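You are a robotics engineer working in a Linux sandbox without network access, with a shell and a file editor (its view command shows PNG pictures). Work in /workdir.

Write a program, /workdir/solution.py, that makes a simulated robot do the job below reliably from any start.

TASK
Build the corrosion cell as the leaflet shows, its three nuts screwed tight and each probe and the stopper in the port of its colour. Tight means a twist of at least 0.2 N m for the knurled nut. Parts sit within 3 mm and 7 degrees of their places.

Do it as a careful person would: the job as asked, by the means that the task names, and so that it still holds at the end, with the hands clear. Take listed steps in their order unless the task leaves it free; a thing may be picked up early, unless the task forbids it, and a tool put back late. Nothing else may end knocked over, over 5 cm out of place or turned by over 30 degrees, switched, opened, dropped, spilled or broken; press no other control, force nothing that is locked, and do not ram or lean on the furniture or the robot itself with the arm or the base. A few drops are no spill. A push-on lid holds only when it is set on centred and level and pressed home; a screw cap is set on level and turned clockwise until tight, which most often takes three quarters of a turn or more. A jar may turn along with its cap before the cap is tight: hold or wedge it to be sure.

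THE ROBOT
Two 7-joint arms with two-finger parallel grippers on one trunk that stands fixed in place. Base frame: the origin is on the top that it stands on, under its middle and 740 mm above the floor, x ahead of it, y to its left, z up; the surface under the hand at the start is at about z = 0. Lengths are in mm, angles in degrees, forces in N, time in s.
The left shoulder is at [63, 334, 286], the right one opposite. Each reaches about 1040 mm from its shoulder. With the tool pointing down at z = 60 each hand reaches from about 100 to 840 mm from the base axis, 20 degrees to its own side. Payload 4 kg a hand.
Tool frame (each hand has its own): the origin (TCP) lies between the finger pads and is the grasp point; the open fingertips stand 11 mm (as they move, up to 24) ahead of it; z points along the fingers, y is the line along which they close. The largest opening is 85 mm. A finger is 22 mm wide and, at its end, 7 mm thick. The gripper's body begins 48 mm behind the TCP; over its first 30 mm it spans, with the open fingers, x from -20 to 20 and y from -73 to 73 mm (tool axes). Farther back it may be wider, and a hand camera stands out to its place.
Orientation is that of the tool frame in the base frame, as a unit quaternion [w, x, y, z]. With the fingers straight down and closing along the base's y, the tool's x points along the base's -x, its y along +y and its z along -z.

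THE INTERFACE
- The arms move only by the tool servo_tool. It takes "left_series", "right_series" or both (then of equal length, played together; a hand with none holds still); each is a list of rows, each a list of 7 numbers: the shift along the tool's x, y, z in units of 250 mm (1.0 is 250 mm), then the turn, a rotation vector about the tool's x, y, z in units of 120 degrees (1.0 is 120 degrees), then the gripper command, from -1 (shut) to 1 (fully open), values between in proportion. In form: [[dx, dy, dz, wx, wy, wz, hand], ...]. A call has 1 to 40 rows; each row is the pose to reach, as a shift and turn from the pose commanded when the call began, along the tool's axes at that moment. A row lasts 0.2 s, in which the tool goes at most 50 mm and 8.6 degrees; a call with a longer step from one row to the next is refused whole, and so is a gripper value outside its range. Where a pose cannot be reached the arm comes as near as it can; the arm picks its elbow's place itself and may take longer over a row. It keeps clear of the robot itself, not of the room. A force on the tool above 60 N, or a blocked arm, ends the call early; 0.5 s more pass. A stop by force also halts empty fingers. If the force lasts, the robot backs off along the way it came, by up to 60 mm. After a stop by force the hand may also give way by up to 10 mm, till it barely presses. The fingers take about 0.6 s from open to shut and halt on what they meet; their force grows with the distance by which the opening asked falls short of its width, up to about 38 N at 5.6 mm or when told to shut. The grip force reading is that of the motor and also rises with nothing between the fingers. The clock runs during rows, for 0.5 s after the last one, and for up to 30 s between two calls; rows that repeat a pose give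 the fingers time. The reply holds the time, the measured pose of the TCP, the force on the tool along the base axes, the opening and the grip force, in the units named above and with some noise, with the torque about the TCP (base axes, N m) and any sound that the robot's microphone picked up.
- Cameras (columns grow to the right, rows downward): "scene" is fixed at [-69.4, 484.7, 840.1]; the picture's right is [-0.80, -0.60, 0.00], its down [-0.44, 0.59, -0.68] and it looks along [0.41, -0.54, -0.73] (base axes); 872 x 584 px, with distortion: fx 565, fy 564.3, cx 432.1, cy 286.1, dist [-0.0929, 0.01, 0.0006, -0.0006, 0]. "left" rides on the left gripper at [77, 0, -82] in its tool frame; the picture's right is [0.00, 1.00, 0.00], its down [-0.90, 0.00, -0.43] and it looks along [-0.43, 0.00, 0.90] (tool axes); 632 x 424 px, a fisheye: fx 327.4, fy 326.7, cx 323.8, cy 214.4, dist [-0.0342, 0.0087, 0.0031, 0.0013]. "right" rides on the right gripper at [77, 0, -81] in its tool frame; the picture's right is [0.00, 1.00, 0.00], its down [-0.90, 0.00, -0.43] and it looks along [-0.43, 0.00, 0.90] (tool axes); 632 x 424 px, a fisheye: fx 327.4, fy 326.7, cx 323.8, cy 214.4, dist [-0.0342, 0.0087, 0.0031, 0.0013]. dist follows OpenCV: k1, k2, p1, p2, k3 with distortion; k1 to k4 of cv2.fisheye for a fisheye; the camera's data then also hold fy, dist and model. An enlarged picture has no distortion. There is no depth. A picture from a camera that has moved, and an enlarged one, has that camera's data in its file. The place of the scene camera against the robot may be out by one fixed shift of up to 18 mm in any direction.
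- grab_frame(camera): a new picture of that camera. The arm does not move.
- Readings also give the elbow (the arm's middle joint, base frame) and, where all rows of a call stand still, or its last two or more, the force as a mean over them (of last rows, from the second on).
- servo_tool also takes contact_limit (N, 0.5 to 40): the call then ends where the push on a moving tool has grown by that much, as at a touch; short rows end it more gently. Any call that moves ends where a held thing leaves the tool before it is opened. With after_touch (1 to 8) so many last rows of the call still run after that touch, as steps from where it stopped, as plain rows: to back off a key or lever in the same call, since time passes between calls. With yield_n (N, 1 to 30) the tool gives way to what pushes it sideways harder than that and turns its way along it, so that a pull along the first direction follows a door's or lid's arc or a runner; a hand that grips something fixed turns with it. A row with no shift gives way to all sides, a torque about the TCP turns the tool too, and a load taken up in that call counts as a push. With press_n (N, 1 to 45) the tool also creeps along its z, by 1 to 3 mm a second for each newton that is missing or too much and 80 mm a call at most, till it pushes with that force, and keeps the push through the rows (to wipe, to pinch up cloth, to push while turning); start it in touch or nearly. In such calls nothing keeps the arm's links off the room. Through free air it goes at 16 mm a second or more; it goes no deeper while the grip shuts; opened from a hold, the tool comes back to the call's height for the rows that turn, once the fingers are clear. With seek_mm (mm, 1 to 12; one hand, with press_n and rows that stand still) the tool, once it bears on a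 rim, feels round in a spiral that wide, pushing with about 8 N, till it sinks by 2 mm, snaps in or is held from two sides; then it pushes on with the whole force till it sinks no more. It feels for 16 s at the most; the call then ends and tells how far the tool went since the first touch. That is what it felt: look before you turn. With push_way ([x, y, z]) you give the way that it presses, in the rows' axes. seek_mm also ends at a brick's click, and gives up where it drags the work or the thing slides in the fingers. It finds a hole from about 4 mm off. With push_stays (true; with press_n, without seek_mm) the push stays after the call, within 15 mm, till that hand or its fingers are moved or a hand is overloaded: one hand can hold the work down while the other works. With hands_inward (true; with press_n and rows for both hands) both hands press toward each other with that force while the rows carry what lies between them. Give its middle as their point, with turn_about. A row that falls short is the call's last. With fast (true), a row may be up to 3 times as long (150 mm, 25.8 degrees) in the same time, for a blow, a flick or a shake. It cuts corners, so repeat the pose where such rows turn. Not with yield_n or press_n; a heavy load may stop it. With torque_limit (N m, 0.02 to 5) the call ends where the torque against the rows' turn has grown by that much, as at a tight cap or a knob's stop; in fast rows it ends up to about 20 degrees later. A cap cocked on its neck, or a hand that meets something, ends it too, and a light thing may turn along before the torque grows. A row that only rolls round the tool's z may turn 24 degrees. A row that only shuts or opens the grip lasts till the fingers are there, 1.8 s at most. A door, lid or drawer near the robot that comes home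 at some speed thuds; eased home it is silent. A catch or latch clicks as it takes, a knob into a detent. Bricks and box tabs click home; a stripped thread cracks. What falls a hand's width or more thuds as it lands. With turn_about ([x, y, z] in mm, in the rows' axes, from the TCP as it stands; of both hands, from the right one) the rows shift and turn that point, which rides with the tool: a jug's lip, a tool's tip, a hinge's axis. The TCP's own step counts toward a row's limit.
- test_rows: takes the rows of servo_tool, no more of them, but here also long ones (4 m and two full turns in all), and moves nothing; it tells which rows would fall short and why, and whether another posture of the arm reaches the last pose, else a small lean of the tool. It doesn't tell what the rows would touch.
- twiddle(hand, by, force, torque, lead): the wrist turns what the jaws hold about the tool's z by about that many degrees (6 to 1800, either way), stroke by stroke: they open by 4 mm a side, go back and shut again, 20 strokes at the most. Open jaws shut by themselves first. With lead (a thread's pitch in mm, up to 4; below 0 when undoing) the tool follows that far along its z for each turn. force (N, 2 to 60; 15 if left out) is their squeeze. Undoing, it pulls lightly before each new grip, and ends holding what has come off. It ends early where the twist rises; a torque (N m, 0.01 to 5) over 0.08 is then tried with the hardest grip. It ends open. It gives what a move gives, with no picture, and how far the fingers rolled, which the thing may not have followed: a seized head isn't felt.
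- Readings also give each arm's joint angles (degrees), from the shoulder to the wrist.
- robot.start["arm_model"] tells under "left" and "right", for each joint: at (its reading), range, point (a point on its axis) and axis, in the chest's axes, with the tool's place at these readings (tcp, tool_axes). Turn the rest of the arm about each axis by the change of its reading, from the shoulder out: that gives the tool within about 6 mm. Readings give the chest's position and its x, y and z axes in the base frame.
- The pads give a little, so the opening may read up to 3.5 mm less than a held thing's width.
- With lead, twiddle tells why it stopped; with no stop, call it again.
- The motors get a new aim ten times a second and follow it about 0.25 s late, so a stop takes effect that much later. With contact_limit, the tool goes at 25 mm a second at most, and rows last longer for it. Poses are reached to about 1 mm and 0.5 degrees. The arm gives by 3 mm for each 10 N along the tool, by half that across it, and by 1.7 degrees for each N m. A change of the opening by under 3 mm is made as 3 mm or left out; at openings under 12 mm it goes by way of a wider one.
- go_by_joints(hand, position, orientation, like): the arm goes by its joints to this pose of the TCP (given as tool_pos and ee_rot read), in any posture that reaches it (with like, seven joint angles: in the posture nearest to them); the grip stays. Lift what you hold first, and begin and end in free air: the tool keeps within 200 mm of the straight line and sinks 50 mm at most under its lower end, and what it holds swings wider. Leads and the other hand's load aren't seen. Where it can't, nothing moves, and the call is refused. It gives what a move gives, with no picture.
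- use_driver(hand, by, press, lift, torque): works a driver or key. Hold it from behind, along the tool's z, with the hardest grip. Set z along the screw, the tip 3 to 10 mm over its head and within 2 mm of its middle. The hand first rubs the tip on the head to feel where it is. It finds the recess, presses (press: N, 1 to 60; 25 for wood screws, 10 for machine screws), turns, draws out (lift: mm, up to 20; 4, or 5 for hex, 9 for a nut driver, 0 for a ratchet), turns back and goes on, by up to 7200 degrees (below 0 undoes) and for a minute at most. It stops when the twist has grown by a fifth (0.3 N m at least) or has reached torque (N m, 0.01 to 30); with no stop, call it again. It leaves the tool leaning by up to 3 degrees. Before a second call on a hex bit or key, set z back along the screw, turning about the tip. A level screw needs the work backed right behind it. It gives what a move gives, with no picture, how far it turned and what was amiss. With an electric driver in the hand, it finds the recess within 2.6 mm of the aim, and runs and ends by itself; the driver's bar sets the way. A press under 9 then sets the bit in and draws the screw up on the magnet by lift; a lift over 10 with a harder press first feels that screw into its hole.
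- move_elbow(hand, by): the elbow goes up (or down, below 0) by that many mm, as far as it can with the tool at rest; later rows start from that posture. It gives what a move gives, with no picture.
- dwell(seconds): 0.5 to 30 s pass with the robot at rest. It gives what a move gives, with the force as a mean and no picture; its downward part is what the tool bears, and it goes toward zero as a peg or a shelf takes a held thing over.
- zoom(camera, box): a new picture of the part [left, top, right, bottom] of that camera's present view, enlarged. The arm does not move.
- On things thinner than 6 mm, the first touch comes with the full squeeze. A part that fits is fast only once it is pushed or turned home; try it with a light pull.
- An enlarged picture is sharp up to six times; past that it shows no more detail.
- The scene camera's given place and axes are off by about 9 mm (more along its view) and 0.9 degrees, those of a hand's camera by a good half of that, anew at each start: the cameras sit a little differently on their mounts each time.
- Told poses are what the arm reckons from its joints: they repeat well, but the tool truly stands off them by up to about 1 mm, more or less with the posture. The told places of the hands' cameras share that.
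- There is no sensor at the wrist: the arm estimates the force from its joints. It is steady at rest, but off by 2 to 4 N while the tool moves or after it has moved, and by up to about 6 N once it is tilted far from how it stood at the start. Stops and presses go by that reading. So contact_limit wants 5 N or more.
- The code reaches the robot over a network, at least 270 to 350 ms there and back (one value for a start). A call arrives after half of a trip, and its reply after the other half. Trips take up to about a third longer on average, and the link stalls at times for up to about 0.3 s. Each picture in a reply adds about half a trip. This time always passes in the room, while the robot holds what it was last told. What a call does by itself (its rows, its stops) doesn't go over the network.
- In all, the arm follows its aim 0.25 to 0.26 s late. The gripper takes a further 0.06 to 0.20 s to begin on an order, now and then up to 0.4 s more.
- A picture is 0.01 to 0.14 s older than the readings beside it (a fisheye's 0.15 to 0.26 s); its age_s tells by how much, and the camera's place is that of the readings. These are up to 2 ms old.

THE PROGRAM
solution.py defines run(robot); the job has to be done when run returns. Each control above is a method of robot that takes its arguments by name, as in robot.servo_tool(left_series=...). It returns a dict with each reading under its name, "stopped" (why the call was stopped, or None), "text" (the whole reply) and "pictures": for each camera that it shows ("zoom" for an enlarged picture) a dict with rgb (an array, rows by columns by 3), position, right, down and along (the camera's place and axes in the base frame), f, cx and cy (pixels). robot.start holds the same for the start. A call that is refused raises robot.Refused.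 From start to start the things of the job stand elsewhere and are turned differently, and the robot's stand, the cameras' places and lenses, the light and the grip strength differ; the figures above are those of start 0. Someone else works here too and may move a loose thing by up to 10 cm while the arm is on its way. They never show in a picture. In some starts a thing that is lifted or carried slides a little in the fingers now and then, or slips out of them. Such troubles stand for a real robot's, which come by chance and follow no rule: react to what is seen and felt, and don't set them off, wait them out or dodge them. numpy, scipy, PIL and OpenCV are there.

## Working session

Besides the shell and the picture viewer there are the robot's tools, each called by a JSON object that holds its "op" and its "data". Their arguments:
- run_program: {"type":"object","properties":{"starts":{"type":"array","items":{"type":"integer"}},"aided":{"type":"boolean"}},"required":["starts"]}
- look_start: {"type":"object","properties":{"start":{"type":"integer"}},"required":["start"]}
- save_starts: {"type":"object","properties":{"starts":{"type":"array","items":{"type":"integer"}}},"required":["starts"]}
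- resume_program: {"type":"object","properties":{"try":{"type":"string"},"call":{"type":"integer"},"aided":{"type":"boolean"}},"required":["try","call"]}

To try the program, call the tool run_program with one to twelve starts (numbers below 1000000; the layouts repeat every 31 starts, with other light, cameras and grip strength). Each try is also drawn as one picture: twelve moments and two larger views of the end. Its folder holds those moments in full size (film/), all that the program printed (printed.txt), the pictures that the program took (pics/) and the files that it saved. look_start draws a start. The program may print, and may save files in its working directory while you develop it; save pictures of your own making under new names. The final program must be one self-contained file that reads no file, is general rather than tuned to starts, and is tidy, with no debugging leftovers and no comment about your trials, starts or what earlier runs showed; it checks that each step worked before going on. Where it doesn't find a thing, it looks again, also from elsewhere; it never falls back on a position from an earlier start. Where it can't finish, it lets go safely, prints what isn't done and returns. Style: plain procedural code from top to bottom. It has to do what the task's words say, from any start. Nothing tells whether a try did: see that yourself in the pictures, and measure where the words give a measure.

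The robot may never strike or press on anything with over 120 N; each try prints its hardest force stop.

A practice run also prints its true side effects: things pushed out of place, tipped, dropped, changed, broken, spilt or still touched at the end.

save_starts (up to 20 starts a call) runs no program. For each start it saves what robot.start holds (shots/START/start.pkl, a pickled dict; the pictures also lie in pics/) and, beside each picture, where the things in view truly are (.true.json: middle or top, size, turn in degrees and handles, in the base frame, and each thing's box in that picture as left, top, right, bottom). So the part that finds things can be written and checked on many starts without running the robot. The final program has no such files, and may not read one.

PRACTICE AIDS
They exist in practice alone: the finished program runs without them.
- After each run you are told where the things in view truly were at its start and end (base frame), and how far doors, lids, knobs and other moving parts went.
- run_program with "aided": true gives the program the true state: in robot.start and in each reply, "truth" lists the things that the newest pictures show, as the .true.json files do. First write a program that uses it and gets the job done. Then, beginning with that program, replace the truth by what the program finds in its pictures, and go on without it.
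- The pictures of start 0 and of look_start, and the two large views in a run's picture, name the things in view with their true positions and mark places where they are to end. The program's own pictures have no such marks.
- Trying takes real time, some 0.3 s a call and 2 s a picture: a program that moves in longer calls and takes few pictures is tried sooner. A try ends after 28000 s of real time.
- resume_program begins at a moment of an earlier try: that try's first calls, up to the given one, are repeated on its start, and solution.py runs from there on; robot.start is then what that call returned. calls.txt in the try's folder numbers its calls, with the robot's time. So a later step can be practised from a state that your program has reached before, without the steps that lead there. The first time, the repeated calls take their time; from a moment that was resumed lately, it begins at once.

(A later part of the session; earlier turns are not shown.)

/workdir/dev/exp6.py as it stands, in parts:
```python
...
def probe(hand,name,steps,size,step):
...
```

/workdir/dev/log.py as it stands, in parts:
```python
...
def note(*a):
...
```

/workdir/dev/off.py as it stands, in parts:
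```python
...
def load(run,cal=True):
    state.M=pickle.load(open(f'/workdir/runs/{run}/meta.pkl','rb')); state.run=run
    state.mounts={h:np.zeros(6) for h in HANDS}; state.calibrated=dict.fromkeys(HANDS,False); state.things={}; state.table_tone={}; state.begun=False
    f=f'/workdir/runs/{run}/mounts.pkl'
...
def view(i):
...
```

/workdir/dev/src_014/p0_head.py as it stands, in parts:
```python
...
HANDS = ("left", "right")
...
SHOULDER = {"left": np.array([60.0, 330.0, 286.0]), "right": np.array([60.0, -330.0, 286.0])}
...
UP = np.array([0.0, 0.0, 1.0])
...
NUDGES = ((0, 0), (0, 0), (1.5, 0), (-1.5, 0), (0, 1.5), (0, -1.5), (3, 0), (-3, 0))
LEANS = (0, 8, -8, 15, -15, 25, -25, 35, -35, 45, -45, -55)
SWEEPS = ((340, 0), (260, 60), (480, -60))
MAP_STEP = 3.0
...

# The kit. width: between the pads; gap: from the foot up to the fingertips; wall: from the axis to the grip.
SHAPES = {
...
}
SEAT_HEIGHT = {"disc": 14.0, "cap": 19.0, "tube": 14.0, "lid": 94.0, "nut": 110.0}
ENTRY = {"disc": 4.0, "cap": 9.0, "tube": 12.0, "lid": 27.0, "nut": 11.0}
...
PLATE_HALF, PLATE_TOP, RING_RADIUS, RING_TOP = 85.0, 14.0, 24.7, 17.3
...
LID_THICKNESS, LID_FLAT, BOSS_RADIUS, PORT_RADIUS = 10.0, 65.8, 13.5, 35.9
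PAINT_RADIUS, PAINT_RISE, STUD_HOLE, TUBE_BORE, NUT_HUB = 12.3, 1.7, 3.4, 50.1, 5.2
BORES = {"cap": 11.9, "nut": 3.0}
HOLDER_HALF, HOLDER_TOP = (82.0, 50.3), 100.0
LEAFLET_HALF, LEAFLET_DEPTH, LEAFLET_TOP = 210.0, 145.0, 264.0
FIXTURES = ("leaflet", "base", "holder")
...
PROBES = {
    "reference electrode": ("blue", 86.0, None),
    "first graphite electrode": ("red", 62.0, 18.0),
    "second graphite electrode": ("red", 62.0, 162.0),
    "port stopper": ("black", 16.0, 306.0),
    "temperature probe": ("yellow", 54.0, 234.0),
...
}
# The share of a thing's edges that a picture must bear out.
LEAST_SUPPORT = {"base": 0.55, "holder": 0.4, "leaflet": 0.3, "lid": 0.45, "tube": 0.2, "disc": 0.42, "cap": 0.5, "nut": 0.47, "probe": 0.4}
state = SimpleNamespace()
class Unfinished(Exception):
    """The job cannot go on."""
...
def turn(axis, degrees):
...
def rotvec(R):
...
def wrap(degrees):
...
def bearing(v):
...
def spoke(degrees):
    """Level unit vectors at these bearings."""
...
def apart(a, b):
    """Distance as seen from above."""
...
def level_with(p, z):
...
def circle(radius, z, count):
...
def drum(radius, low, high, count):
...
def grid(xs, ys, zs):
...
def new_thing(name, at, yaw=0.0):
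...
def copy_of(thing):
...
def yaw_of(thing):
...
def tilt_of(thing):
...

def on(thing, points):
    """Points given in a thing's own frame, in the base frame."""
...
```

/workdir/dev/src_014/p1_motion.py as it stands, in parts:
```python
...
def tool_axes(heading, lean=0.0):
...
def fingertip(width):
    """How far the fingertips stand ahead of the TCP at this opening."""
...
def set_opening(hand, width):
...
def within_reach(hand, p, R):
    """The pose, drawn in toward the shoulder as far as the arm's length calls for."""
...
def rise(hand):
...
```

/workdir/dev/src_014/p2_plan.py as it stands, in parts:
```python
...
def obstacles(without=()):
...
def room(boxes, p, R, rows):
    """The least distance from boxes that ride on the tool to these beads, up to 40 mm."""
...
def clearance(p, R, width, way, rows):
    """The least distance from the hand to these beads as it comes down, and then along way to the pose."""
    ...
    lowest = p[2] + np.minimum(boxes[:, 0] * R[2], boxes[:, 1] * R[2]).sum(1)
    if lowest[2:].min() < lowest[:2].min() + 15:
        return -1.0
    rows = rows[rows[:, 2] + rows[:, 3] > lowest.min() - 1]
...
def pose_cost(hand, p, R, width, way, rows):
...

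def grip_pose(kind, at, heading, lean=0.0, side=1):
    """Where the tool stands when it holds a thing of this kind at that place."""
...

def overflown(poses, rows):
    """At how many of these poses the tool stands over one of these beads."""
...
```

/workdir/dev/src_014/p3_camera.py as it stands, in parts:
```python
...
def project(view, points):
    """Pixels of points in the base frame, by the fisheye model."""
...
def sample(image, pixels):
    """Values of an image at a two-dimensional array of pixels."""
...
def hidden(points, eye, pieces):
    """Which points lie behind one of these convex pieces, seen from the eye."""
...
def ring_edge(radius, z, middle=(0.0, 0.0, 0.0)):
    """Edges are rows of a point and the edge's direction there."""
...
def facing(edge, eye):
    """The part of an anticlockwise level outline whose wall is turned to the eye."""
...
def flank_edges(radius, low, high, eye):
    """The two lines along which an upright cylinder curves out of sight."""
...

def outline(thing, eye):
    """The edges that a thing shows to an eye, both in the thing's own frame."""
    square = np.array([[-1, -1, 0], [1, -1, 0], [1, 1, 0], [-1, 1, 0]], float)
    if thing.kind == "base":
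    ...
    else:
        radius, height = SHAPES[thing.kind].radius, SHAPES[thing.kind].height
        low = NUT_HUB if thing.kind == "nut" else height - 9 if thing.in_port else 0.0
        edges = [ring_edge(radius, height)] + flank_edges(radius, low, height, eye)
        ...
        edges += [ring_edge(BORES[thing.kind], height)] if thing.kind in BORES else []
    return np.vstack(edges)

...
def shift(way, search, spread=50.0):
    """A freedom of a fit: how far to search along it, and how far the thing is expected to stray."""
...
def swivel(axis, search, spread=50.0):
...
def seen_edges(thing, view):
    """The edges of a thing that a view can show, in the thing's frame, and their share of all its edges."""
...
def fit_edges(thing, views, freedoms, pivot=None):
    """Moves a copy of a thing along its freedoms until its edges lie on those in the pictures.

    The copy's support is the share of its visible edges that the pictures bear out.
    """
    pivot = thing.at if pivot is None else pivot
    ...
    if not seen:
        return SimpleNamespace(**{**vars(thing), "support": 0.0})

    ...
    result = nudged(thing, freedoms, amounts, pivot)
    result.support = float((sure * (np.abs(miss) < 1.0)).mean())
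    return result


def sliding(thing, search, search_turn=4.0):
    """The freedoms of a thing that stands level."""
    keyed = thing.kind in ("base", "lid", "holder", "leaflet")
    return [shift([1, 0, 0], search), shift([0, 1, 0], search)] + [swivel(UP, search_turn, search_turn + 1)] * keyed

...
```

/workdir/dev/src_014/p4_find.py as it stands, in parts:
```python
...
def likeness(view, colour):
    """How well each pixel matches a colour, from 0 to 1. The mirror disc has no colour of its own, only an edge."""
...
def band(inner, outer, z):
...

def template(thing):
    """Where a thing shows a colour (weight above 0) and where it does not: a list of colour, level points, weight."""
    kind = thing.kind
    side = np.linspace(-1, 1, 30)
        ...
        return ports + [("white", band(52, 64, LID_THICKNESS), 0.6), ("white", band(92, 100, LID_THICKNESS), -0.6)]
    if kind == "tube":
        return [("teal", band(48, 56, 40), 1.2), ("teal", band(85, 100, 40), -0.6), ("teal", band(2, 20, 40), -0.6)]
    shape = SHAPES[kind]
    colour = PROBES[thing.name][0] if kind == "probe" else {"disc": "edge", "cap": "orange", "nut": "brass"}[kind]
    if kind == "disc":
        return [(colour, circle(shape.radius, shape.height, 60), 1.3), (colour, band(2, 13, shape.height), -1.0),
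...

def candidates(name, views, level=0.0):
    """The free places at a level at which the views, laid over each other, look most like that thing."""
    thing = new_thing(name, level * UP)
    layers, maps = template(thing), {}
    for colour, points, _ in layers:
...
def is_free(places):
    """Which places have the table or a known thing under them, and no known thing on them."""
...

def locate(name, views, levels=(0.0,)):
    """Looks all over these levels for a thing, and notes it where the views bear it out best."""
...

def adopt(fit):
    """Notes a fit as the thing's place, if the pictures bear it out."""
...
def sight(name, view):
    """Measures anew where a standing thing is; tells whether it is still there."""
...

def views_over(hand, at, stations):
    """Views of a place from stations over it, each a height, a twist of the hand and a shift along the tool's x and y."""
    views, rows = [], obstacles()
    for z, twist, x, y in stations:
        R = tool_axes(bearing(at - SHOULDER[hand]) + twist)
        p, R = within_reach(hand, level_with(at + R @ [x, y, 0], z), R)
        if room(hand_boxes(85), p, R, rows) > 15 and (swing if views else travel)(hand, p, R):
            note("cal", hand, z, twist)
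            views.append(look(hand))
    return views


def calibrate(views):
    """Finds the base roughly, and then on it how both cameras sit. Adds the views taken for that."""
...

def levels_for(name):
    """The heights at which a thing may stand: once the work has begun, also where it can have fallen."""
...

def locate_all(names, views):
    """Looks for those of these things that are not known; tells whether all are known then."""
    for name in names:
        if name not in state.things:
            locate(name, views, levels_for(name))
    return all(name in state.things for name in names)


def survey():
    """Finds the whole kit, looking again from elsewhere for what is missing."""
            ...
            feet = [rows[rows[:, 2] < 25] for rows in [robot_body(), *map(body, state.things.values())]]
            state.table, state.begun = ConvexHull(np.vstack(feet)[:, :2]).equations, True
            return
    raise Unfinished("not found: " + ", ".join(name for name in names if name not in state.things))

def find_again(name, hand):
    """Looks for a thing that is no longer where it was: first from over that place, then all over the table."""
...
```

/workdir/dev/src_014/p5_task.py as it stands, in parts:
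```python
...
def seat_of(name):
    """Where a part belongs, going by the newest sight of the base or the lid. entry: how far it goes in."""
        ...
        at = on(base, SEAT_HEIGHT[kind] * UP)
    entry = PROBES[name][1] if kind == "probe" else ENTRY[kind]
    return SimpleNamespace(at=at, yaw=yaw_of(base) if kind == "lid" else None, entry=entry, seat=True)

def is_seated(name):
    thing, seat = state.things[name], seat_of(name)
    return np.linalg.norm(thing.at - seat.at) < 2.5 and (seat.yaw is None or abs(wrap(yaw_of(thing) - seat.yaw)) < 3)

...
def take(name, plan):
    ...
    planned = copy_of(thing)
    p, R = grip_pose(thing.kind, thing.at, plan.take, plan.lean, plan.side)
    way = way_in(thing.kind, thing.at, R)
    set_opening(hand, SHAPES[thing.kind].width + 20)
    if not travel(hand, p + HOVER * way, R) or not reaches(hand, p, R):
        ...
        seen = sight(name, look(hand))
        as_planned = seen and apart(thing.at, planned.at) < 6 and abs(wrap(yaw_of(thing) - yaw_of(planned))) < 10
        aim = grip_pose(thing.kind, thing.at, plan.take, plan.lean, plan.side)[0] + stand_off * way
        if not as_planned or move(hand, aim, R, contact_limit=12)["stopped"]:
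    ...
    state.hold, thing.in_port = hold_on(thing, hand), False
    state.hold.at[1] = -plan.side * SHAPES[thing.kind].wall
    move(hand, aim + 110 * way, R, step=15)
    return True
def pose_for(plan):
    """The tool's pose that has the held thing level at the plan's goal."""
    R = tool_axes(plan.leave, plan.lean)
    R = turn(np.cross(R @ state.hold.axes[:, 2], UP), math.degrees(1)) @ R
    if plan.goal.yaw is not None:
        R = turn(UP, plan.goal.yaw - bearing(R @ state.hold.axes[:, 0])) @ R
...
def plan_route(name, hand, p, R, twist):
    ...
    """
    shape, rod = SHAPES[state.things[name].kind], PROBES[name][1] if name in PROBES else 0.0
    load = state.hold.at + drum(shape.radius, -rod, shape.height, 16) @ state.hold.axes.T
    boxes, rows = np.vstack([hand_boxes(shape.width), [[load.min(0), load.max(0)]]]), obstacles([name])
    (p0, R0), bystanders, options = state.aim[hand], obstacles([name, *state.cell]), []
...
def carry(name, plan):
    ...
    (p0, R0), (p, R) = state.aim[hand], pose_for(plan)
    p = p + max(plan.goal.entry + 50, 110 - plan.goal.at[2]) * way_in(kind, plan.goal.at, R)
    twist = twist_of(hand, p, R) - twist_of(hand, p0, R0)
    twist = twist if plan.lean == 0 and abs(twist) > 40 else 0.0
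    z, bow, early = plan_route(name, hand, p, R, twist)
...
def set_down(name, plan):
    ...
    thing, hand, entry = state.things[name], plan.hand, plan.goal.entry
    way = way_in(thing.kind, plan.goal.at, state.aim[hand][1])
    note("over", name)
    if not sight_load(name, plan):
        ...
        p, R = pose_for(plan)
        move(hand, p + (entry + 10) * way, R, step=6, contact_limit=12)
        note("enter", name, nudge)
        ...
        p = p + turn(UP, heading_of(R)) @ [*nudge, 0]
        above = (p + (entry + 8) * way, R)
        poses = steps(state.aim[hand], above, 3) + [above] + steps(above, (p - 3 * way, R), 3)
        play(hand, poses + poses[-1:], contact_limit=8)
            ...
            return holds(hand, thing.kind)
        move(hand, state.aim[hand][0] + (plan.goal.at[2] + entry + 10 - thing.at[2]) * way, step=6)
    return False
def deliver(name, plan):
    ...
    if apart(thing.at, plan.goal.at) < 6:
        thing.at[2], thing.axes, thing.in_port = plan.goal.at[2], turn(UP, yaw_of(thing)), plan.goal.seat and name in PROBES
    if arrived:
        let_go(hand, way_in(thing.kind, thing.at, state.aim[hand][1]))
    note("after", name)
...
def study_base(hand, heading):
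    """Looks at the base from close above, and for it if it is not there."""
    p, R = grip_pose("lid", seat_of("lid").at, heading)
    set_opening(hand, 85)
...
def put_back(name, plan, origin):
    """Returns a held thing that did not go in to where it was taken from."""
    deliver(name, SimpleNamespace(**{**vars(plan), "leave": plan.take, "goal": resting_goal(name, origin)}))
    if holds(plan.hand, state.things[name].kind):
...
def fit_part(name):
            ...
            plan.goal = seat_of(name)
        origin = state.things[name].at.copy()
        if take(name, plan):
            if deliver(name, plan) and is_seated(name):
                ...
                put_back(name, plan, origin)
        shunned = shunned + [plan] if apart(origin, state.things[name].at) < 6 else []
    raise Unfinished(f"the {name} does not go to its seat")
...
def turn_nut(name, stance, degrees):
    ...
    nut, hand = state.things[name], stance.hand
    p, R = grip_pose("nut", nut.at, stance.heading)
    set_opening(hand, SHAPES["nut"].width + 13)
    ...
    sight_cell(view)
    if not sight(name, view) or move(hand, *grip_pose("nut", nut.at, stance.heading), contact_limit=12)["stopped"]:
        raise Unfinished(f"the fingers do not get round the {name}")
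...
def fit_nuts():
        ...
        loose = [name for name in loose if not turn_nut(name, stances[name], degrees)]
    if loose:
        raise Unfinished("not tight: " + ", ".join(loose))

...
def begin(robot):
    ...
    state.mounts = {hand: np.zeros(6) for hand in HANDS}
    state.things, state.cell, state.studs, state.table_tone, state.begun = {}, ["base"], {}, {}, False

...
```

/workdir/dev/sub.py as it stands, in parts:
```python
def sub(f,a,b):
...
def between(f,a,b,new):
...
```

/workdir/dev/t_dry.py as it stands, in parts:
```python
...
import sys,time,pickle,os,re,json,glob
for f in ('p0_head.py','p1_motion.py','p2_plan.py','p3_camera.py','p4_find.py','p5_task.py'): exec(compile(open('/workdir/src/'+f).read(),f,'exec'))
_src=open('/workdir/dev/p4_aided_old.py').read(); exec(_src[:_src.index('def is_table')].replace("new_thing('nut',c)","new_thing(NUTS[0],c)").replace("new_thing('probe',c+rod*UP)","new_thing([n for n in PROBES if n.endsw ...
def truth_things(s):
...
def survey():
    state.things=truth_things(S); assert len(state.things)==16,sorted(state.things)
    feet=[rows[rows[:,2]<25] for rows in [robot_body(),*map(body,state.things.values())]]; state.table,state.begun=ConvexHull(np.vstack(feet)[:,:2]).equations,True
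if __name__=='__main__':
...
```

```bash
cd /workdir && cat > /tmp/e1.py <<'EOF'
import sys; sys.path.insert(0,'/workdir/dev')
from sub import *
# ---- head
sub('p0_head.py','''LEANS = (0, 8, -8, 15, -15, 25, -25, 35, -35, 45, -45, -55)
''','''HEADINGS = np.arange(-180.0, 180.0, 10.0)
LEANS, TIPPING_LEANS = (0, 8, -8, 15, -15, 25, -25, 35, -35, 45, -45, -55), range(-75, 50, 5)
''')
between('p0_head.py','# The kit.','SEAT_HEIGHT =','''# The kit. width: between the pads; gap: from the foot up to the fingertips; wall: from the axis to the grip;
# slant: the most that the fingers may stand off the axis; lies: the tilts at which it rests and can be told apart.
SHAPES = {
    "disc": SimpleNamespace(radius=19.65, height=14.0, width=40.0, gap=5.0, wall=0.0, slant=150, lies=(0, 90)),
    "cap": SimpleNamespace(radius=25.8, height=12.0, width=51.5, gap=3.0, wall=0.0, slant=180, lies=(0, 90, 180)),
    "tube": SimpleNamespace(radius=55.2, height=80.0, width=5.0, gap=56.0, wall=52.6, slant=37, lies=(0, 90)),
    "lid": SimpleNamespace(radius=83.4, height=30.0, width=27.3, gap=14.0, wall=0.0, slant=55, lies=(0,)),
    "nut": SimpleNamespace(radius=12.9, height=16.0, width=26.5, gap=3.0, wall=0.0, slant=180, lies=(0, 90, 180)),
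    "probe": SimpleNamespace(radius=8.15, height=26.0, width=16.8, gap=5.0, wall=0.0, slant=100, lies=(0, 90)),
}
''')
sub('p0_head.py','''PAINT_RADIUS, PAINT_RISE, STUD_HOLE, TUBE_BORE, NUT_HUB = 12.3, 1.7, 3.4, 50.1, 5.2
BORES = {"cap": 11.9, "nut": 3.0}
''','''PAINT_RADIUS, PAINT_RISE, STUD_HOLE, TUBE_BORE = 12.3, 1.7, 3.4, 50.1
HUB_RADIUS, HUB_HEIGHT, ROD_RADIUS = 7.0, 5.2, 3.3
BORES, RECESSES = {"cap": 11.9, "nut": 3.0}, {"cap": 20.5, "nut": 3.3}
''')
between('p0_head.py','def on(thing, points)',None,'''def lie_of(thing):
    """0 for a thing that stands about upright, 180 for one on its head, else 90."""
    return 0 if tilt_of(thing) < 20 else 180 if tilt_of(thing) > 160 else 90


def righting(axis):
    """The small turn that sets an axis straight up, level or straight down, whichever is nearest."""
    nearest = max((UP, -UP, spoke(bearing(axis))), key=lambda way: way @ axis)
    return turn(np.cross(axis, nearest), math.degrees(1))


def on(thing, points):
    """Points given in a thing's own frame, in the base frame."""
    return thing.at + np.asarray(points, float) @ thing.axes.T


def middle_of(thing):
    return on(thing, SHAPES[thing.kind].height / 2 * UP)


def rod_of(name):
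    return PROBES[name][1] if name in PROBES else 0.0


def underside(thing, up=UP):
    """How far down a round thing reaches, but for its rod."""
    shape, cosine = SHAPES[thing.kind], np.clip(thing.axes[:, 2] @ up, -1, 1)
    return thing.at @ up + min(0.0, shape.height * cosine) - shape.radius * math.sqrt(1 - cosine ** 2)


def laid(name, place, tilt, yaw=0.0):
    """A thing that rests on a place, with its top tilted toward the yaw."""
    thing = new_thing(name, place, yaw)
    if tilt:
        thing.axes = thing.axes @ turn([0, 1, 0], tilt)
        thing.at = thing.at + place - level_with(middle_of(thing), underside(thing))
    return thing
''')
# ---- plan
sub('p2_plan.py','''    if lowest[2:].min() < lowest[:2].min() + 15:
''','''    if lowest[2:].min() < 18:
''')
between('p2_plan.py','def grip_pose','def overflown','''def grip_pose(thing, heading, lean=0.0, side=1, tip=0.0):
    """Where the tool stands when it holds a thing, the pads clear of what it rests on now and after a tip of the hand."""
    shape, R, axis = SHAPES[thing.kind], tool_axes(heading, lean), thing.axes[:, 2]
    gap = 3.0 if thing.kind == "disc" and lean else shape.gap
    pad = np.array([11 * R[:, 0], 8 * R[:, 2]])
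    pinch = thing.at + side * shape.wall * R[:, 1] + (gap + np.abs(pad @ axis).sum()) * axis
    for up in (UP, R @ tool_axes(heading, lean + tip)[2]):
        pinch = pinch + max(0.0, underside(thing, up) + 2.5 + np.abs(pad @ up).sum() - pinch @ up) * up
    return pinch - (fingertip(shape.width) - 8) * R[:, 2], R


def way_in(kind, R):
    """Probes are approached and left straight from above, everything else along the fingers."""
    return UP if kind == "probe" else -R[:, 2]


def pose_costs(hand, kind, poses, spare, rows):
    p, R = poses[0]
    rows = rows[np.hypot(*(rows[:, :2] - p[:2]).T) < 260 + 2 * SHAPES[kind].wall + 450 * math.hypot(*R[:2, 2])]
    return np.array([pose_cost(hand, p, R, SHAPES[kind].width + spare, way_in(kind, R), rows) for p, R in poses])


def grips(thing, lie, leans):
    """The ways to take a thing and bring it to a lie, the plainest first. The tip is the change of lean on the way."""
    shape, azimuth, tilt = SHAPES[thing.kind], bearing(thing.axes[:, 2]), tilt_of(thing)
    if lie_of(thing) == 90:
        ways = [([azimuth], tilt, lie - tilt), ([azimuth + 180], -tilt, tilt - lie)]
    else:
        ways = [(HEADINGS, lie_of(thing), tip) for tip in {lie - lie_of(thing), lie_of(thing) - lie}]
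    options = [SimpleNamespace(headings=np.array(headings), lean=lean, tip=tip, side=side,
                               cost=max(abs(lean), abs(lean + tip)) + max(0, tip) / 3 * (thing.kind == "probe"))
               for headings, toward, tip in ways for lean in leans for side in ((1, -1) if shape.wall else (1,))
               if abs(wrap(lean - toward)) <= shape.slant]
    return sorted(options, key=lambda option: option.cost)


def plan_carry(name, goal, leans, shunned):
    """The cheapest way for one hand to take a thing and set it down at goal, or None."""
    thing, rows = state.things[name], obstacles([name])
    keyed = goal.yaw is not None
    last_headings = HEADINGS + (wrap(goal.yaw - yaw_of(thing)) if keyed else 0.0)
    best = None
    for grip in grips(thing, goal.lie, leans):
        if best and best.cost < grip.cost + 12:
            break
        taking = [grip_pose(thing, heading, grip.lean, grip.side, grip.tip) for heading in grip.headings]
        hold = (thing.at - taking[0][0]) @ taking[0][1]
        leaving = [(goal.at - R @ hold, R) for R in [tool_axes(heading, grip.lean + grip.tip) for heading in last_headings]]
        for hand in HANDS:
            take = pose_costs(hand, thing.kind, taking, 20, rows)
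            for earlier in shunned:
                if (earlier.hand, earlier.lean) == (hand, grip.lean):
                    take[np.abs(wrap(grip.headings - earlier.take)) < 25] += 15
            if np.isinf(take).all():
                continue
            leave = pose_costs(hand, thing.kind, leaving, 12, rows)
            i = np.argmin(take + leave if keyed else take)
            j = i if keyed else np.argmin(leave)
            cost = take[i] + leave[j] + grip.cost
            if cost < (best.cost if best else math.inf):
                best = SimpleNamespace(hand=hand, lean=grip.lean, tip=grip.tip, side=grip.side, take=grip.headings[i],
                                       leave=last_headings[j], goal=goal, cost=cost)
    return best


def resting_goal(thing):
    """A goal other than a seat: to rest as this thing does."""
    lie = lie_of(thing)
    return SimpleNamespace(at=thing.at, lie=lie, yaw=None, entry=0.0 if lie else rod_of(thing.name), seat=False)


def resting_goals(name, lie=0):
    """Bare places on the table where a thing can be put down and taken again, the roomiest first."""
    rows, shape = obstacles([name]), SHAPES[state.things[name].kind]
    rows = rows[rows[:, 2] - rows[:, 3] < 200]
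    radius = math.hypot(shape.radius, max(shape.height, rod_of(name))) if lie == 90 else shape.radius
    places = []
    for at in grid(np.arange(130, 521, 20), np.arange(-400, 401, 20), [0]):
        free = (np.hypot(*(rows[:, :2] - at[:2]).T) - rows[:, 3]).min() - radius
        on_table = (state.table @ [at[0], at[1], 1]).max() < -radius
        reach = [apart(at, SHOULDER[hand]) for hand in HANDS]
        if free > 15 and on_table and max(reach) < 660 and min(reach) > 200:
            places.append((min(free, 90) - 0.1 * abs(min(reach) - 400), at))
    chosen = []
    for _, at in sorted(places, key=lambda place: -place[0]):
        if all(apart(at, other) > 50 for other in chosen):
            chosen.append(at)
    return [resting_goal(laid(name, at, lie)) for at in chosen[:8]]


def plan_righting(name, seat, shunned):
    """Plans a quarter turn toward upright for a thing that has fallen over; failing that, a move to where there is room."""
    ends = [state.things[name]]
    if name in ("disc", "tube") and lie_of(ends[0]) == 90:
        ends.append(copy_of(ends[0]))
        ends[1].at, ends[1].axes = on(ends[0], SHAPES[name].height * UP), ends[0].axes @ turn([0, 1, 0], 180)
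    for lie in {0: (0,), 90: (0, 90), 180: (90, 180)}[lie_of(ends[0])]:
        for state.things[name] in ends:
            goals = [seat] if name in PROBES and lie == 0 else resting_goals(name, lie)
            plans = [plan for plan in [plan_carry(name, goal, TIPPING_LEANS, shunned) for goal in goals] if plan]
            if plans:
                return min(plans, key=lambda plan: plan.cost)
    return None


def plan_move(name, seat, shunned):
    """Plans the way to the seat; where no upright grip does it, the way to a resting place on the table."""
    thing = state.things[name]
    if tilt_of(thing) > 4:
        return plan_righting(name, seat, shunned)
    if thing.kind == "probe":
        return plan_carry(name, seat, LEANS[:7], shunned)
    best = plan_carry(name, seat, (0,), shunned)
    start, least = thing.at, best.cost if best else math.inf
    for goal in resting_goals(name) if least > 35 else ():
        thing.at = goal.at
        onward = plan_carry(name, seat, (0,), ())
        thing.at = start
        if onward and onward.cost + 15 < least:
            first = plan_carry(name, goal, LEANS, shunned)
            if first and max(first.cost - abs(first.lean), onward.cost) + 15 < least:
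                best, least = first, max(first.cost - abs(first.lean), onward.cost) + 15
        if least < 45 and not best.goal.seat:
            break
    return best


def plan_stance(name):
    """The hand, the middle heading and the sweep to either side with which a nut on its stud can be turned."""
    poses, rows = [grip_pose(state.things[name], heading) for heading in HEADINGS], obstacles([name])
    costs = {hand: pose_costs(hand, "nut", poses, 16, rows) for hand in HANDS}
    options = []
    for hand in HANDS:
        for tens in (9, 7, 5, 3):
            worst = ndimage.maximum_filter1d(costs[hand], 2 * tens + 1, mode="wrap")
            options.append((worst.min() + 4 * (9 - tens), hand, HEADINGS[np.argmin(worst)], 10.0 * tens))
    cost, hand, heading, sweep = min(options)
    if math.isinf(cost):
        raise Unfinished(f"no hand can turn the {name}")
    return SimpleNamespace(hand=hand, heading=heading, sweep=sweep)


''')
# ---- camera
between('p3_camera.py','def outline(thing, eye)','    square =','''def drum_edges(radius, low, high, eye):
    """The flanks and the two rims that an upright cylinder shows to an eye."""
    top, foot = ring_edge(radius, high), ring_edge(radius, low)
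    return flank_edges(radius, low, high, eye) + [top if eye[2] > high else facing(top, eye), foot if eye[2] < low else facing(foot, eye)]


def round_outline(thing, eye):
    """The edges of a disc, a cap, a nut or a probe. A hub or a rod shows only where it has fallen over."""
    kind, radius, height = thing.kind, SHAPES[thing.kind].radius, SHAPES[thing.kind].height
    if thing.in_port:
        return drum_edges(radius, height - 9, height, eye)[:-1]
    head = (radius, HUB_HEIGHT if kind == "nut" else 0.0, height)
    edges = drum_edges(*head, eye)
    if kind in ("nut", "probe") and lie_of(thing):
        stem = (HUB_RADIUS, 0.0, HUB_HEIGHT) if kind == "nut" else (ROD_RADIUS, -rod_of(thing.name), 0.0)
        pairs = (np.vstack(edges), stem), (np.vstack(drum_edges(*stem, eye)), head)
        edges = [rows[~hidden(rows[:, :3], eye, [drum(*other, 16)])] for rows, other in pairs]
    if kind in BORES:
        edges += [ring_edge(BORES[kind], height)] if eye[2] > height else [ring_edge(RECESSES[kind], 0.0)] if eye[2] < 0 else []
    return edges


def outline(thing, eye):
    """The edges that a thing shows to an eye, both in the thing's own frame."""
''')
between('p3_camera.py','''        radius, height = SHAPES[thing.kind].radius, SHAPES[thing.kind].height
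        low = NUT_HUB''','    return np.vstack(edges)','''        edges = round_outline(thing, eye)
''')
sub('p3_camera.py','''    The copy's support is the share of its visible edges that the pictures bear out.
''','''    The copy's support is the share of its visible edges that the pictures bear out; its evidence also counts how many.
''')
sub('p3_camera.py','''"support": 0.0})''','''"support": 0.0, "evidence": -math.inf})''')
sub('p3_camera.py','''    result.support = float((sure * (np.abs(miss) < 1.0)).mean())
''','''    result.support = float((sure * (np.abs(miss) < 1.0)).mean())
    result.evidence = (result.support - LEAST_SUPPORT[thing.kind]) * len(miss)
''')
sub('p3_camera.py','''    """The freedoms of a thing that stands level."""
    keyed = thing.kind in ("base", "lid", "holder", "leaflet")
''','''    """The freedoms of a thing on a level surface."""
    keyed = thing.kind in ("lid", *FIXTURES) or lie_of(thing) == 90
''')
# ---- task
sub('p5_task.py','''    entry = PROBES[name][1] if kind == "probe" else ENTRY[kind]
    return SimpleNamespace(at=at, yaw=yaw_of(base) if kind == "lid" else None, entry=entry, seat=True)''',
'''    return SimpleNamespace(at=at, lie=0, yaw=yaw_of(base) if kind == "lid" else None, entry=ENTRY.get(kind, rod_of(name)), seat=True)''')
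sub('p5_task.py','''    return np.linalg.norm(thing.at - seat.at) < 2.5 and (seat.yaw is None or abs(wrap(yaw_of(thing) - seat.yaw)) < 3)''',
'''    aligned = tilt_of(thing) < 4 and (seat.yaw is None or abs(wrap(yaw_of(thing) - seat.yaw)) < 3)
    return aligned and np.linalg.norm(thing.at - seat.at) < 2.5''')
sub('p5_task.py','''    p, R = grip_pose(thing.kind, thing.at, plan.take, plan.lean, plan.side)
    way = way_in(thing.kind, thing.at, R)
''','''    p, R = grip_pose(thing, plan.take, plan.lean, plan.side, plan.tip)
    way = way_in(thing.kind, R)
''')
sub('p5_task.py','''abs(wrap(yaw_of(thing) - yaw_of(planned))) < 10
        aim = grip_pose(thing.kind, thing.at, plan.take, plan.lean, plan.side)[0] + stand_off * way''',
'''np.linalg.norm(rotvec(thing.axes @ planned.axes.T)) < 10
        aim = grip_pose(thing, plan.take, plan.lean, plan.side, plan.tip)[0] + stand_off * way''')
sub('p5_task.py','''    state.hold.at[1] = -plan.side * SHAPES[thing.kind].wall
''','''    axis = state.hold.axes[:, 2]  # The pads centre the thing and square it up.
    state.hold.at[1] = -plan.side * SHAPES[thing.kind].wall
    state.hold.axes = turn(np.cross(axis, axis * [1, 0, 1]), math.degrees(1)) @ state.hold.axes
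''')
sub('p5_task.py','''    R = tool_axes(plan.leave, plan.lean)
    R = turn(np.cross(R @ state.hold.axes[:, 2], UP), math.degrees(1)) @ R
''','''    R = tool_axes(plan.leave, plan.lean + plan.tip)
    R = righting(R @ state.hold.axes[:, 2]) @ R
''')
sub('p5_task.py','''    shape, rod = SHAPES[state.things[name].kind], PROBES[name][1] if name in PROBES else 0.0
    load = state.hold.at + drum(shape.radius, -rod, shape.height, 16) @ state.hold.axes.T
''','''    shape = SHAPES[state.things[name].kind]
    load = state.hold.at + drum(shape.radius, -rod_of(name), shape.height, 16) @ state.hold.axes.T
''')
sub('p5_task.py','''way_in(kind, plan.goal.at, R)''','''way_in(kind, R)''')
sub('p5_task.py','''twist if plan.lean == 0 and abs''','''twist if plan.lean == plan.tip == 0 and abs''')
sub('p5_task.py','''    way = way_in(thing.kind, plan.goal.at, state.aim[hand][1])
    note("over", name)''','''    note("over", name)''')
sub('p5_task.py','''p + (entry + 10) * way, R''','''p + (entry + 10) * UP, R''')
sub('p5_task.py','''(p + (entry + 8) * way, R)''','''(p + (entry + 8) * UP, R)''')
sub('p5_task.py','''(p - 3 * way, R)''','''(p - 3 * UP, R)''')
sub('p5_task.py','''entry + 10 - thing.at[2]) * way''','''entry + 10 - thing.at[2]) * UP''')
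sub('p5_task.py','''        thing.at[2], thing.axes, thing.in_port = plan.goal.at[2], turn(UP, yaw_of(thing)), plan.goal.seat and name in PROBES
''','''        thing.at[2], thing.axes = plan.goal.at[2], righting(thing.axes[:, 2]) @ thing.axes
        thing.in_port = plan.goal.seat and name in PROBES
''')
sub('p5_task.py','''way_in(thing.kind, thing.at, state.aim[hand][1])''','''way_in(thing.kind, state.aim[hand][1])''')
sub('p5_task.py','''grip_pose("lid", seat_of("lid").at, heading)''','''grip_pose(new_thing("lid", seat_of("lid").at), heading)''')
sub('p5_task.py','''"leave": plan.take, "goal": resting_goal(name, origin)}))''','''"leave": plan.take, "tip": 0.0, "goal": resting_goal(origin)}))''')
sub('p5_task.py','''        origin = state.things[name].at.copy()
''','''        origin = copy_of(state.things[name])
''')
sub('p5_task.py','''apart(origin, state.things[name].at) < 6''','''apart(origin.at, state.things[name].at) < 6''')
sub('p5_task.py','''    p, R = grip_pose("nut", nut.at, stance.heading)''','''    p, R = grip_pose(nut, stance.heading)''')
sub('p5_task.py','''*grip_pose("nut", nut.at, stance.heading)''','''*grip_pose(nut, stance.heading)''')
sub('p5_task.py','''    if loose:
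        raise Unfinished("not tight: " + ", ".join(loose))''','''    if loose:
        print(f"Turned home, but not felt to be tight: {', '.join(loose)}.")''')
EOF
python3 /tmp/e1.py && grep -n "thing.at\[2\]\|\.at\[" src/p5_task.py | head -20
```

```text
71:    state.hold.at[1] = -plan.side * SHAPES[thing.kind].wall
114:    p = p + max(plan.goal.entry + 50, 110 - plan.goal.at[2]) * way_in(kind, R)
149:    if thing.at[2] > plan.goal.at[2] + 2:
151:    return holds(plan.hand, thing.kind) and thing.at[2] > plan.goal.at[2] + 2
177:        move(hand, state.aim[hand][0] + (plan.goal.at[2] + entry + 10 - thing.at[2]) * UP, step=6)
190:        thing.at[2], thing.axes = plan.goal.at[2], righting(thing.axes[:, 2]) @ thing.axes
305:    return state.things[name].at[2] - state.things["lid"].at[2] - LID_THICKNESS
```

```bash
cd /workdir && cat > /tmp/e2.py <<'EOF'
import sys; sys.path.insert(0,'/workdir/dev')
from sub import *
sub('p0_head.py','slant=150, lies=(0, 90)','slant=55, lies=(0,)')
sub('p0_head.py','''# The share of a thing's edges''','''PAINTS = {"disc": "edge", "cap": "orange", "tube": "teal", "lid": "white", "nut": "brass"}
# The share of a thing's edges''')
between('p2_plan.py','def plan_righting','def plan_move','''def plan_righting(name, seat, shunned):
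    """Plans a quarter turn toward upright for a thing that has fallen over; failing that, a move to where there is room."""
    thing = state.things[name]
    for lie in {0: (0,), 90: (0, 90), 180: (90, 180)}[lie_of(thing)]:
        for other_end in (False, True) if name == "tube" and lie_of(thing) == 90 else (False,):
            if other_end:
                thing.at, thing.axes = on(thing, SHAPES[name].height * UP), thing.axes @ turn([0, 1, 0], 180)
            goals = [seat] if name in PROBES and lie == 0 else resting_goals(name, lie)
            plans = [plan for plan in [plan_carry(name, goal, TIPPING_LEANS, shunned) for goal in goals] if plan]
            if plans:
                return min(plans, key=lambda plan: plan.cost)
    return None


''')
between('p4_find.py','def template(thing)','    kind = thing.kind','''def paint_of(thing):
    return PROBES[thing.name][0] if thing.kind == "probe" else PAINTS[thing.kind]


def template(thing):
    """Where a thing shows a colour (weight above 0) and where it does not: a list of colour, level points, weight."""
''')
between('p4_find.py','''    if kind == "tube":
        return [("teal"''','''    if kind == "disc":''','''    shape, colour = SHAPES[kind], paint_of(thing)
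    if lie_of(thing) == 90:
        inner, outer = min(shape.radius, shape.height / 2), math.hypot(shape.radius, shape.height / 2)
        return [(colour, band(1, 0.8 * inner, shape.radius), 1.0), (colour, band(outer + 6, outer + 13, shape.radius), -1.0)]
    if kind == "tube":
        return [(colour, band(48, 56, 40), 1.2), (colour, band(85, 100, 40), -0.6), (colour, band(2, 20, 40), -0.6)]
''')
between('p4_find.py','def candidates(','    layers, maps','''def candidates(name, views, level=0.0, lie=0):
    """The free places at a level at which the views, laid over each other, look most like that thing."""
    thing = laid(name, level * UP, lie)
''')
between('p4_find.py','def locate(','def adopt','''def best_views(thing, views):
    worth = [seen_edges(thing, view)[1] / np.linalg.norm(view.eye - thing.at) for view in views]
    return [views[i] for i in np.argsort(worth)[::-1][:3]]


def is_genuine(fit):
    """Whether a fit is borne out, and is not the disc's empty seat, which looks much like the disc."""
    is_seat = fit.name == "disc" and apart(fit.at, state.things["base"].at) < 12 and fit.at[2] < PLATE_TOP - 2
    return fit.support > LEAST_SUPPORT[fit.kind] and not is_seat


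def locate(name, views):
    """Looks for a thing where it stands before the work, and notes it where the views bear it out best."""
    fits = []
    for spot in candidates(name, views, HOLDER_TOP if name in PROBES else 0.0):
        nearest = best_views(spot, views)
        fit = fit_edges(fit_edges(spot, nearest, sliding(spot, 10, 5)), nearest, sliding(spot, 2, 1))
        note("candidate", name, fit.at, yaw_of(fit), fit.score, fit.support)
        if fit.support > LEAST_SUPPORT[fit.kind] and is_free(fit.at[None])[0]:
            fits.append(fit)
    if fits:
        state.things[name] = max(fits, key=lambda fit: fit.score * fit.support)


def has_its_colour(thing, view):
    shape, colour = SHAPES[thing.kind], paint_of(thing)
    points = on(thing, circle(max(0.7 * shape.radius, shape.wall), 0.75 * shape.height, 24))
    return colour == "edge" or sample(likeness(view, colour), project(view, points)[None]).mean() > 0.1


''')
between('p4_find.py','def views_over','def calibrate','''def views_over(hand, at, stations):
    """Views of a place from stations over it, each a height, a twist of the hand and a shift along the tool's x and y."""
    views, rows = [], obstacles()
    for z, twist, x, y in stations:
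        R = tool_axes(bearing(at - SHOULDER[hand]) + twist)
        p, R = within_reach(hand, level_with(at + R @ [x, y, 0], z), R)
        if clearance(p, R, 85, UP, rows) > 15 and (swing if views and z > 214 else travel)(hand, p, R):
            note("cal", hand, z, twist)
            views.append(look(hand))
    return views


''')
between('p4_find.py','def levels_for','def survey','''def locate_all(names, views):
    """Looks for those of these things that are not known; tells whether all are known then."""
    for name in names:
        if name not in state.things:
            locate(name, views)
    return all(name in state.things for name in names)


''')
sub('p4_find.py','''            state.table, state.begun = ConvexHull(np.vstack(feet)[:, :2]).equations, True
''','''            state.table = ConvexHull(np.vstack(feet)[:, :2]).equations
''')
sub('p5_task.py','''state.table_tone, state.begun = {}, ["base"], {}, {}, False''','''state.table_tone = {}, ["base"], {}, {}''')
between('p4_find.py','def find_again',None,'''# ---------------------------------------------------------------- finding what was moved or has fallen

def tumbling(thing):
    """The freedoms of a thing that may rest on anything."""
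    tips = [swivel(UP, 0, 5), swivel(thing.axes[:, 1], 12, 15)] if lie_of(thing) == 90 else [swivel(axis, 10, 10) for axis in np.eye(3)[:2]]
    return [shift([1, 0, 0], 0, 5), shift([0, 1, 0], 0, 5), shift(UP, 10, 10), *tips] + [swivel(UP, 0, 5)] * (thing.kind == "lid")


def fit_fallen(spot, views):
    """Tries a thing at a spot in every way that it can rest there, and gives the fit that the views bear out best."""
    views, fits = best_views(spot, views), []
    for lie in SHAPES[spot.kind].lies:
        for yaw in range(0, 360, 15) if lie == 90 else [yaw_of(spot)]:
            guess = laid(spot.name, spot.at, lie, yaw)
            fits.append(fit_edges(guess, views, sliding(guess, 10, 8), middle_of(guess)))
    fits = sorted(fits, key=lambda fit: -fit.evidence)[:4]
    flat = fits[0]
    loose = max([fit_edges(fit, views, tumbling(fit), middle_of(fit)) for fit in fits], key=lambda fit: fit.evidence)
    note("candidate", spot.name, spot.at, spot.score, "flat", flat.at, tilt_of(flat), flat.support, "loose", loose.at, tilt_of(loose), loose.support)
    return loose if loose.support > flat.support + (0.0 if lie_of(flat) == 90 else 0.1) else flat


def search(name, views):
    """Looks for a thing on all that it can have fallen on, and at the likeliest spots from close by."""
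    levels = [0.0, PLATE_TOP, HOLDER_TOP] + [lid.at[2] + LID_THICKNESS for lid in state.things.values() if lid.kind == "lid"]
    lies = [lie for lie in SHAPES[new_thing(name, UP).kind].lies if lie < 180]
    spots = []
    for spot in sorted([spot for level in levels for lie in lies for spot in candidates(name, views, level, lie)], key=lambda spot: -spot.score):
        if len(spots) < 6 and all(np.linalg.norm(spot.at - other.at) > 8 for other in spots):
            spots.append(spot)
    for spot in sorted(spots, key=lambda spot: -spot.score * fit_fallen(spot, views).support)[:2]:
        hand = min(HANDS, key=lambda hand: abs(apart(spot.at, SHOULDER[hand]) - 420))
        set_opening(hand, 85)
        height = max(170, spot.at[2] + 100 + SHAPES[spot.kind].radius + SHAPES[spot.kind].height)
        views += views_over(hand, spot.at, [(height, twist, 20, 0) for twist in (0, 110, -110)])
        fit = fit_fallen(spot, views)
        if is_genuine(fit) and has_its_colour(fit, best_views(fit, views)[0]):
            state.things[name] = fit
            note("found", name, fit.at, fit.axes[:, 2], fit.support)
            return


def find_again(name, hand):
    """Looks for a thing that is no longer where it was: first from over that place, then all over the table."""
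    note("find_again", name)
    rise(hand)
    set_opening(hand, 85)
    lost, moved = state.things.pop(name), []
    views = views_over(hand, lost.at, [(330, 0, -60, 0), (330, 70, -30, 90), (330, -70, -30, -90)])
    fit = fit_edges(lost, views, sliding(lost, 4))
    note("still there", name, fit.at, fit.support)
    if fit.support > LEAST_SUPPORT[fit.kind] + 0.1:
        state.things[name] = fit
        return
    if name == "base":
        moved = [name]
    elif name in PROBES and views and apart(lost.at, state.things["holder"].at) < HOLDER_HALF[0] and not sight("holder", views[0]):
        moved = ["holder"] + [other for other in PROBES if other not in (name, *state.cell)]
        state.things = {other: thing for other, thing in state.things.items() if other not in moved}
    for more in (None, *SWEEPS):
        views += sweep(*more) if more else []
        if locate_all(moved, views) and name not in state.things:
            search(name, views)
        if name in state.things:
            return
    raise Unfinished(f"the {name} is nowhere to be seen")
''')
EOF
python3 /tmp/e2.py && sed -i 's/; state.begun=False//' dev/off.py && sed -i 's/state.table,state.begun=ConvexHull(np.vstack(feet)\[:,:2\]).equations,True/state.table=ConvexHull(np.vstack(feet)[:,:2]).equations/' dev/t_dry.py && ./build.sh dev && for s in "0 1 2 3" "4 5 6 7" "8 9 10 11" "12 13 14 15" "16 17 18 19"; do python3 dev/t_dry.py $s > /tmp/dry_${s%% *}.txt 2>&1 & done; wait; cat /tmp/dry_0.txt /tmp/dry_4.txt /tmp/dry_8.txt /tmp/dry_12.txt /tmp/dry_16.txt | cut -c1-330; nproc
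```

```text
1706 solution.py
0 16s cpu, 1111s 400 calls <third n r 35 -40 42> 
1 16s cpu, 1136s 412 calls <cap l 15 80 24>|cap c6.4 z162 b0|<third n l 15 0 22> 
2 15s cpu, 1134s 419 calls <disc r -15 120 26>|<cap l 8 0 17>|<third n l 8 -100 14> 
3 12s cpu, 1119s 407 calls <third n l 8 30 18>|<first n r 25 -70 35>|<port st r 8 -50 34> 
4 50s cpu, 1116s 399 calls <third n r -55 90 151>|<first g r 8 20 18>|<second  r 8 -20 26>|<port st l -8 -100 21>|<gas tub l -8 -80 30> {('third nut', 370, 70, 170), ('third nut', 370, 60, 180), ('third nut', 320, 50, -180), ('third nut', 430, 100, 170), ('third nut', 390, 70, 180), ('third nut', 340, 50, -180), ('third nut', 38
5 9s cpu, 1078s 393 calls <cap l 8 40 16> 
6 5s cpu, 1082s 393 calls <cap l 35 90 43>|cap c4.6 z161 b140 
7 5s cpu, 1087s 393 calls <disc l 35 50 49> 
8 15s cpu, 1062s 382 calls  
9 11s cpu, 1066s 383 calls  
10 12s cpu, 1110s 401 calls <disc r 8 -140 16>|<second  r 8 -20 28>|<tempera r 8 0 19> 
11 16s cpu, 1216s 452 calls  
12 21s cpu, 1110s 401 calls <first n l 25 -20 38>|<second  r 8 0 26> 
13 14s cpu, 1104s 399 calls <second  l 8 40 18> 
14 16s cpu, 1089s 400 calls <third n l 8 0 15>|<second  l -8 -150 34> 
15 10s cpu, 1101s 398 calls <cap l 35 50 40> 
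16 13s cpu, 1088s 395 calls <cap l 15 40 27> 
17 14s cpu, 1123s 410 calls <disc l 15 40 20>|<first n l 8 -20 21> 
18 13s cpu, 1115s 409 calls <disc r 15 10 24>|<cap l 15 -110 29> 
19 11s cpu, 1096s 395 calls <cap l 8 10 19> 
2
```

```bash
cd /workdir; grep -h "## .* plan .*nut" runs/014_start4/log.txt | cut -c1-220; grep -h "## .* plan " runs/014_start14/log.txt | grep -v "lean=0" | cut -c1-220; cat /tmp/dry_4.txt | head -1 | cut -c1-900
```

```text
## 434 605 plan first nut {hand=right lean=0 side=1 take=40.00 leave=50.00 goal={at=[242.42, -102.9, 110.32] yaw=None entry=11.00 seat=True} cost=6.33}
## 589 859 plan third nut {hand=left lean=0 side=1 take=40.00 leave=-60.00 goal={at=[338.24, -161.73, 110.21] yaw=None entry=11.00 seat=True} cost=16.57}
## 778 1172 plan second nut {hand=right lean=-55 side=1 take=90.00 leave=50.00 goal={at=[390.0, 220.0, 0.0] yaw=None entry=0.00 seat=False} cost=150.67}
## 858 1258 plan second nut {hand=left lean=0 side=1 take=-20.00 leave=-50.00 goal={at=[329.64, -33.53, 110.59] yaw=None entry=11.00 seat=True} cost=5.28}
## 624 878 plan second nut {hand=left lean=8 side=1 take=0.00 leave=-30.00 goal={at=[410.0, 140.0, 0.0] yaw=None entry=0.00 seat=False} cost=14.93}
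## 832 1225 plan first nut {hand=left lean=-8 side=1 take=-90.00 leave=-30.00 goal={at=[410.0, 140.0, 0.0] yaw=None entry=0.00 seat=False} cost=32.11}
4 50s cpu, 1116s 399 calls <third n r -55 90 151>|<first g r 8 20 18>|<second  r 8 -20 26>|<port st l -8 -100 21>|<gas tub l -8 -80 30> {('third nut', 370, 70, 170), ('third nut', 370, 60, 180), ('third nut', 320, 50, -180), ('third nut', 430, 100, 170), ('third nut', 390, 70, 180), ('third nut', 340, 50, -180), ('third nut', 380, 70, 180), ('third nut', 380, 70, 170), ('third nut', 410, 90, 170), ('third nut', 350, 60, 180), ('third nut', 400, 70, 180), ('third nut', 340, 60, 180), ('third nut', 390, 80, 170), ('third nut', 400, 80, 170), ('third nut', 360, 60, 180), ('third nut', 330, 50, -180), ('third nut', 420, 100, 170)}
```

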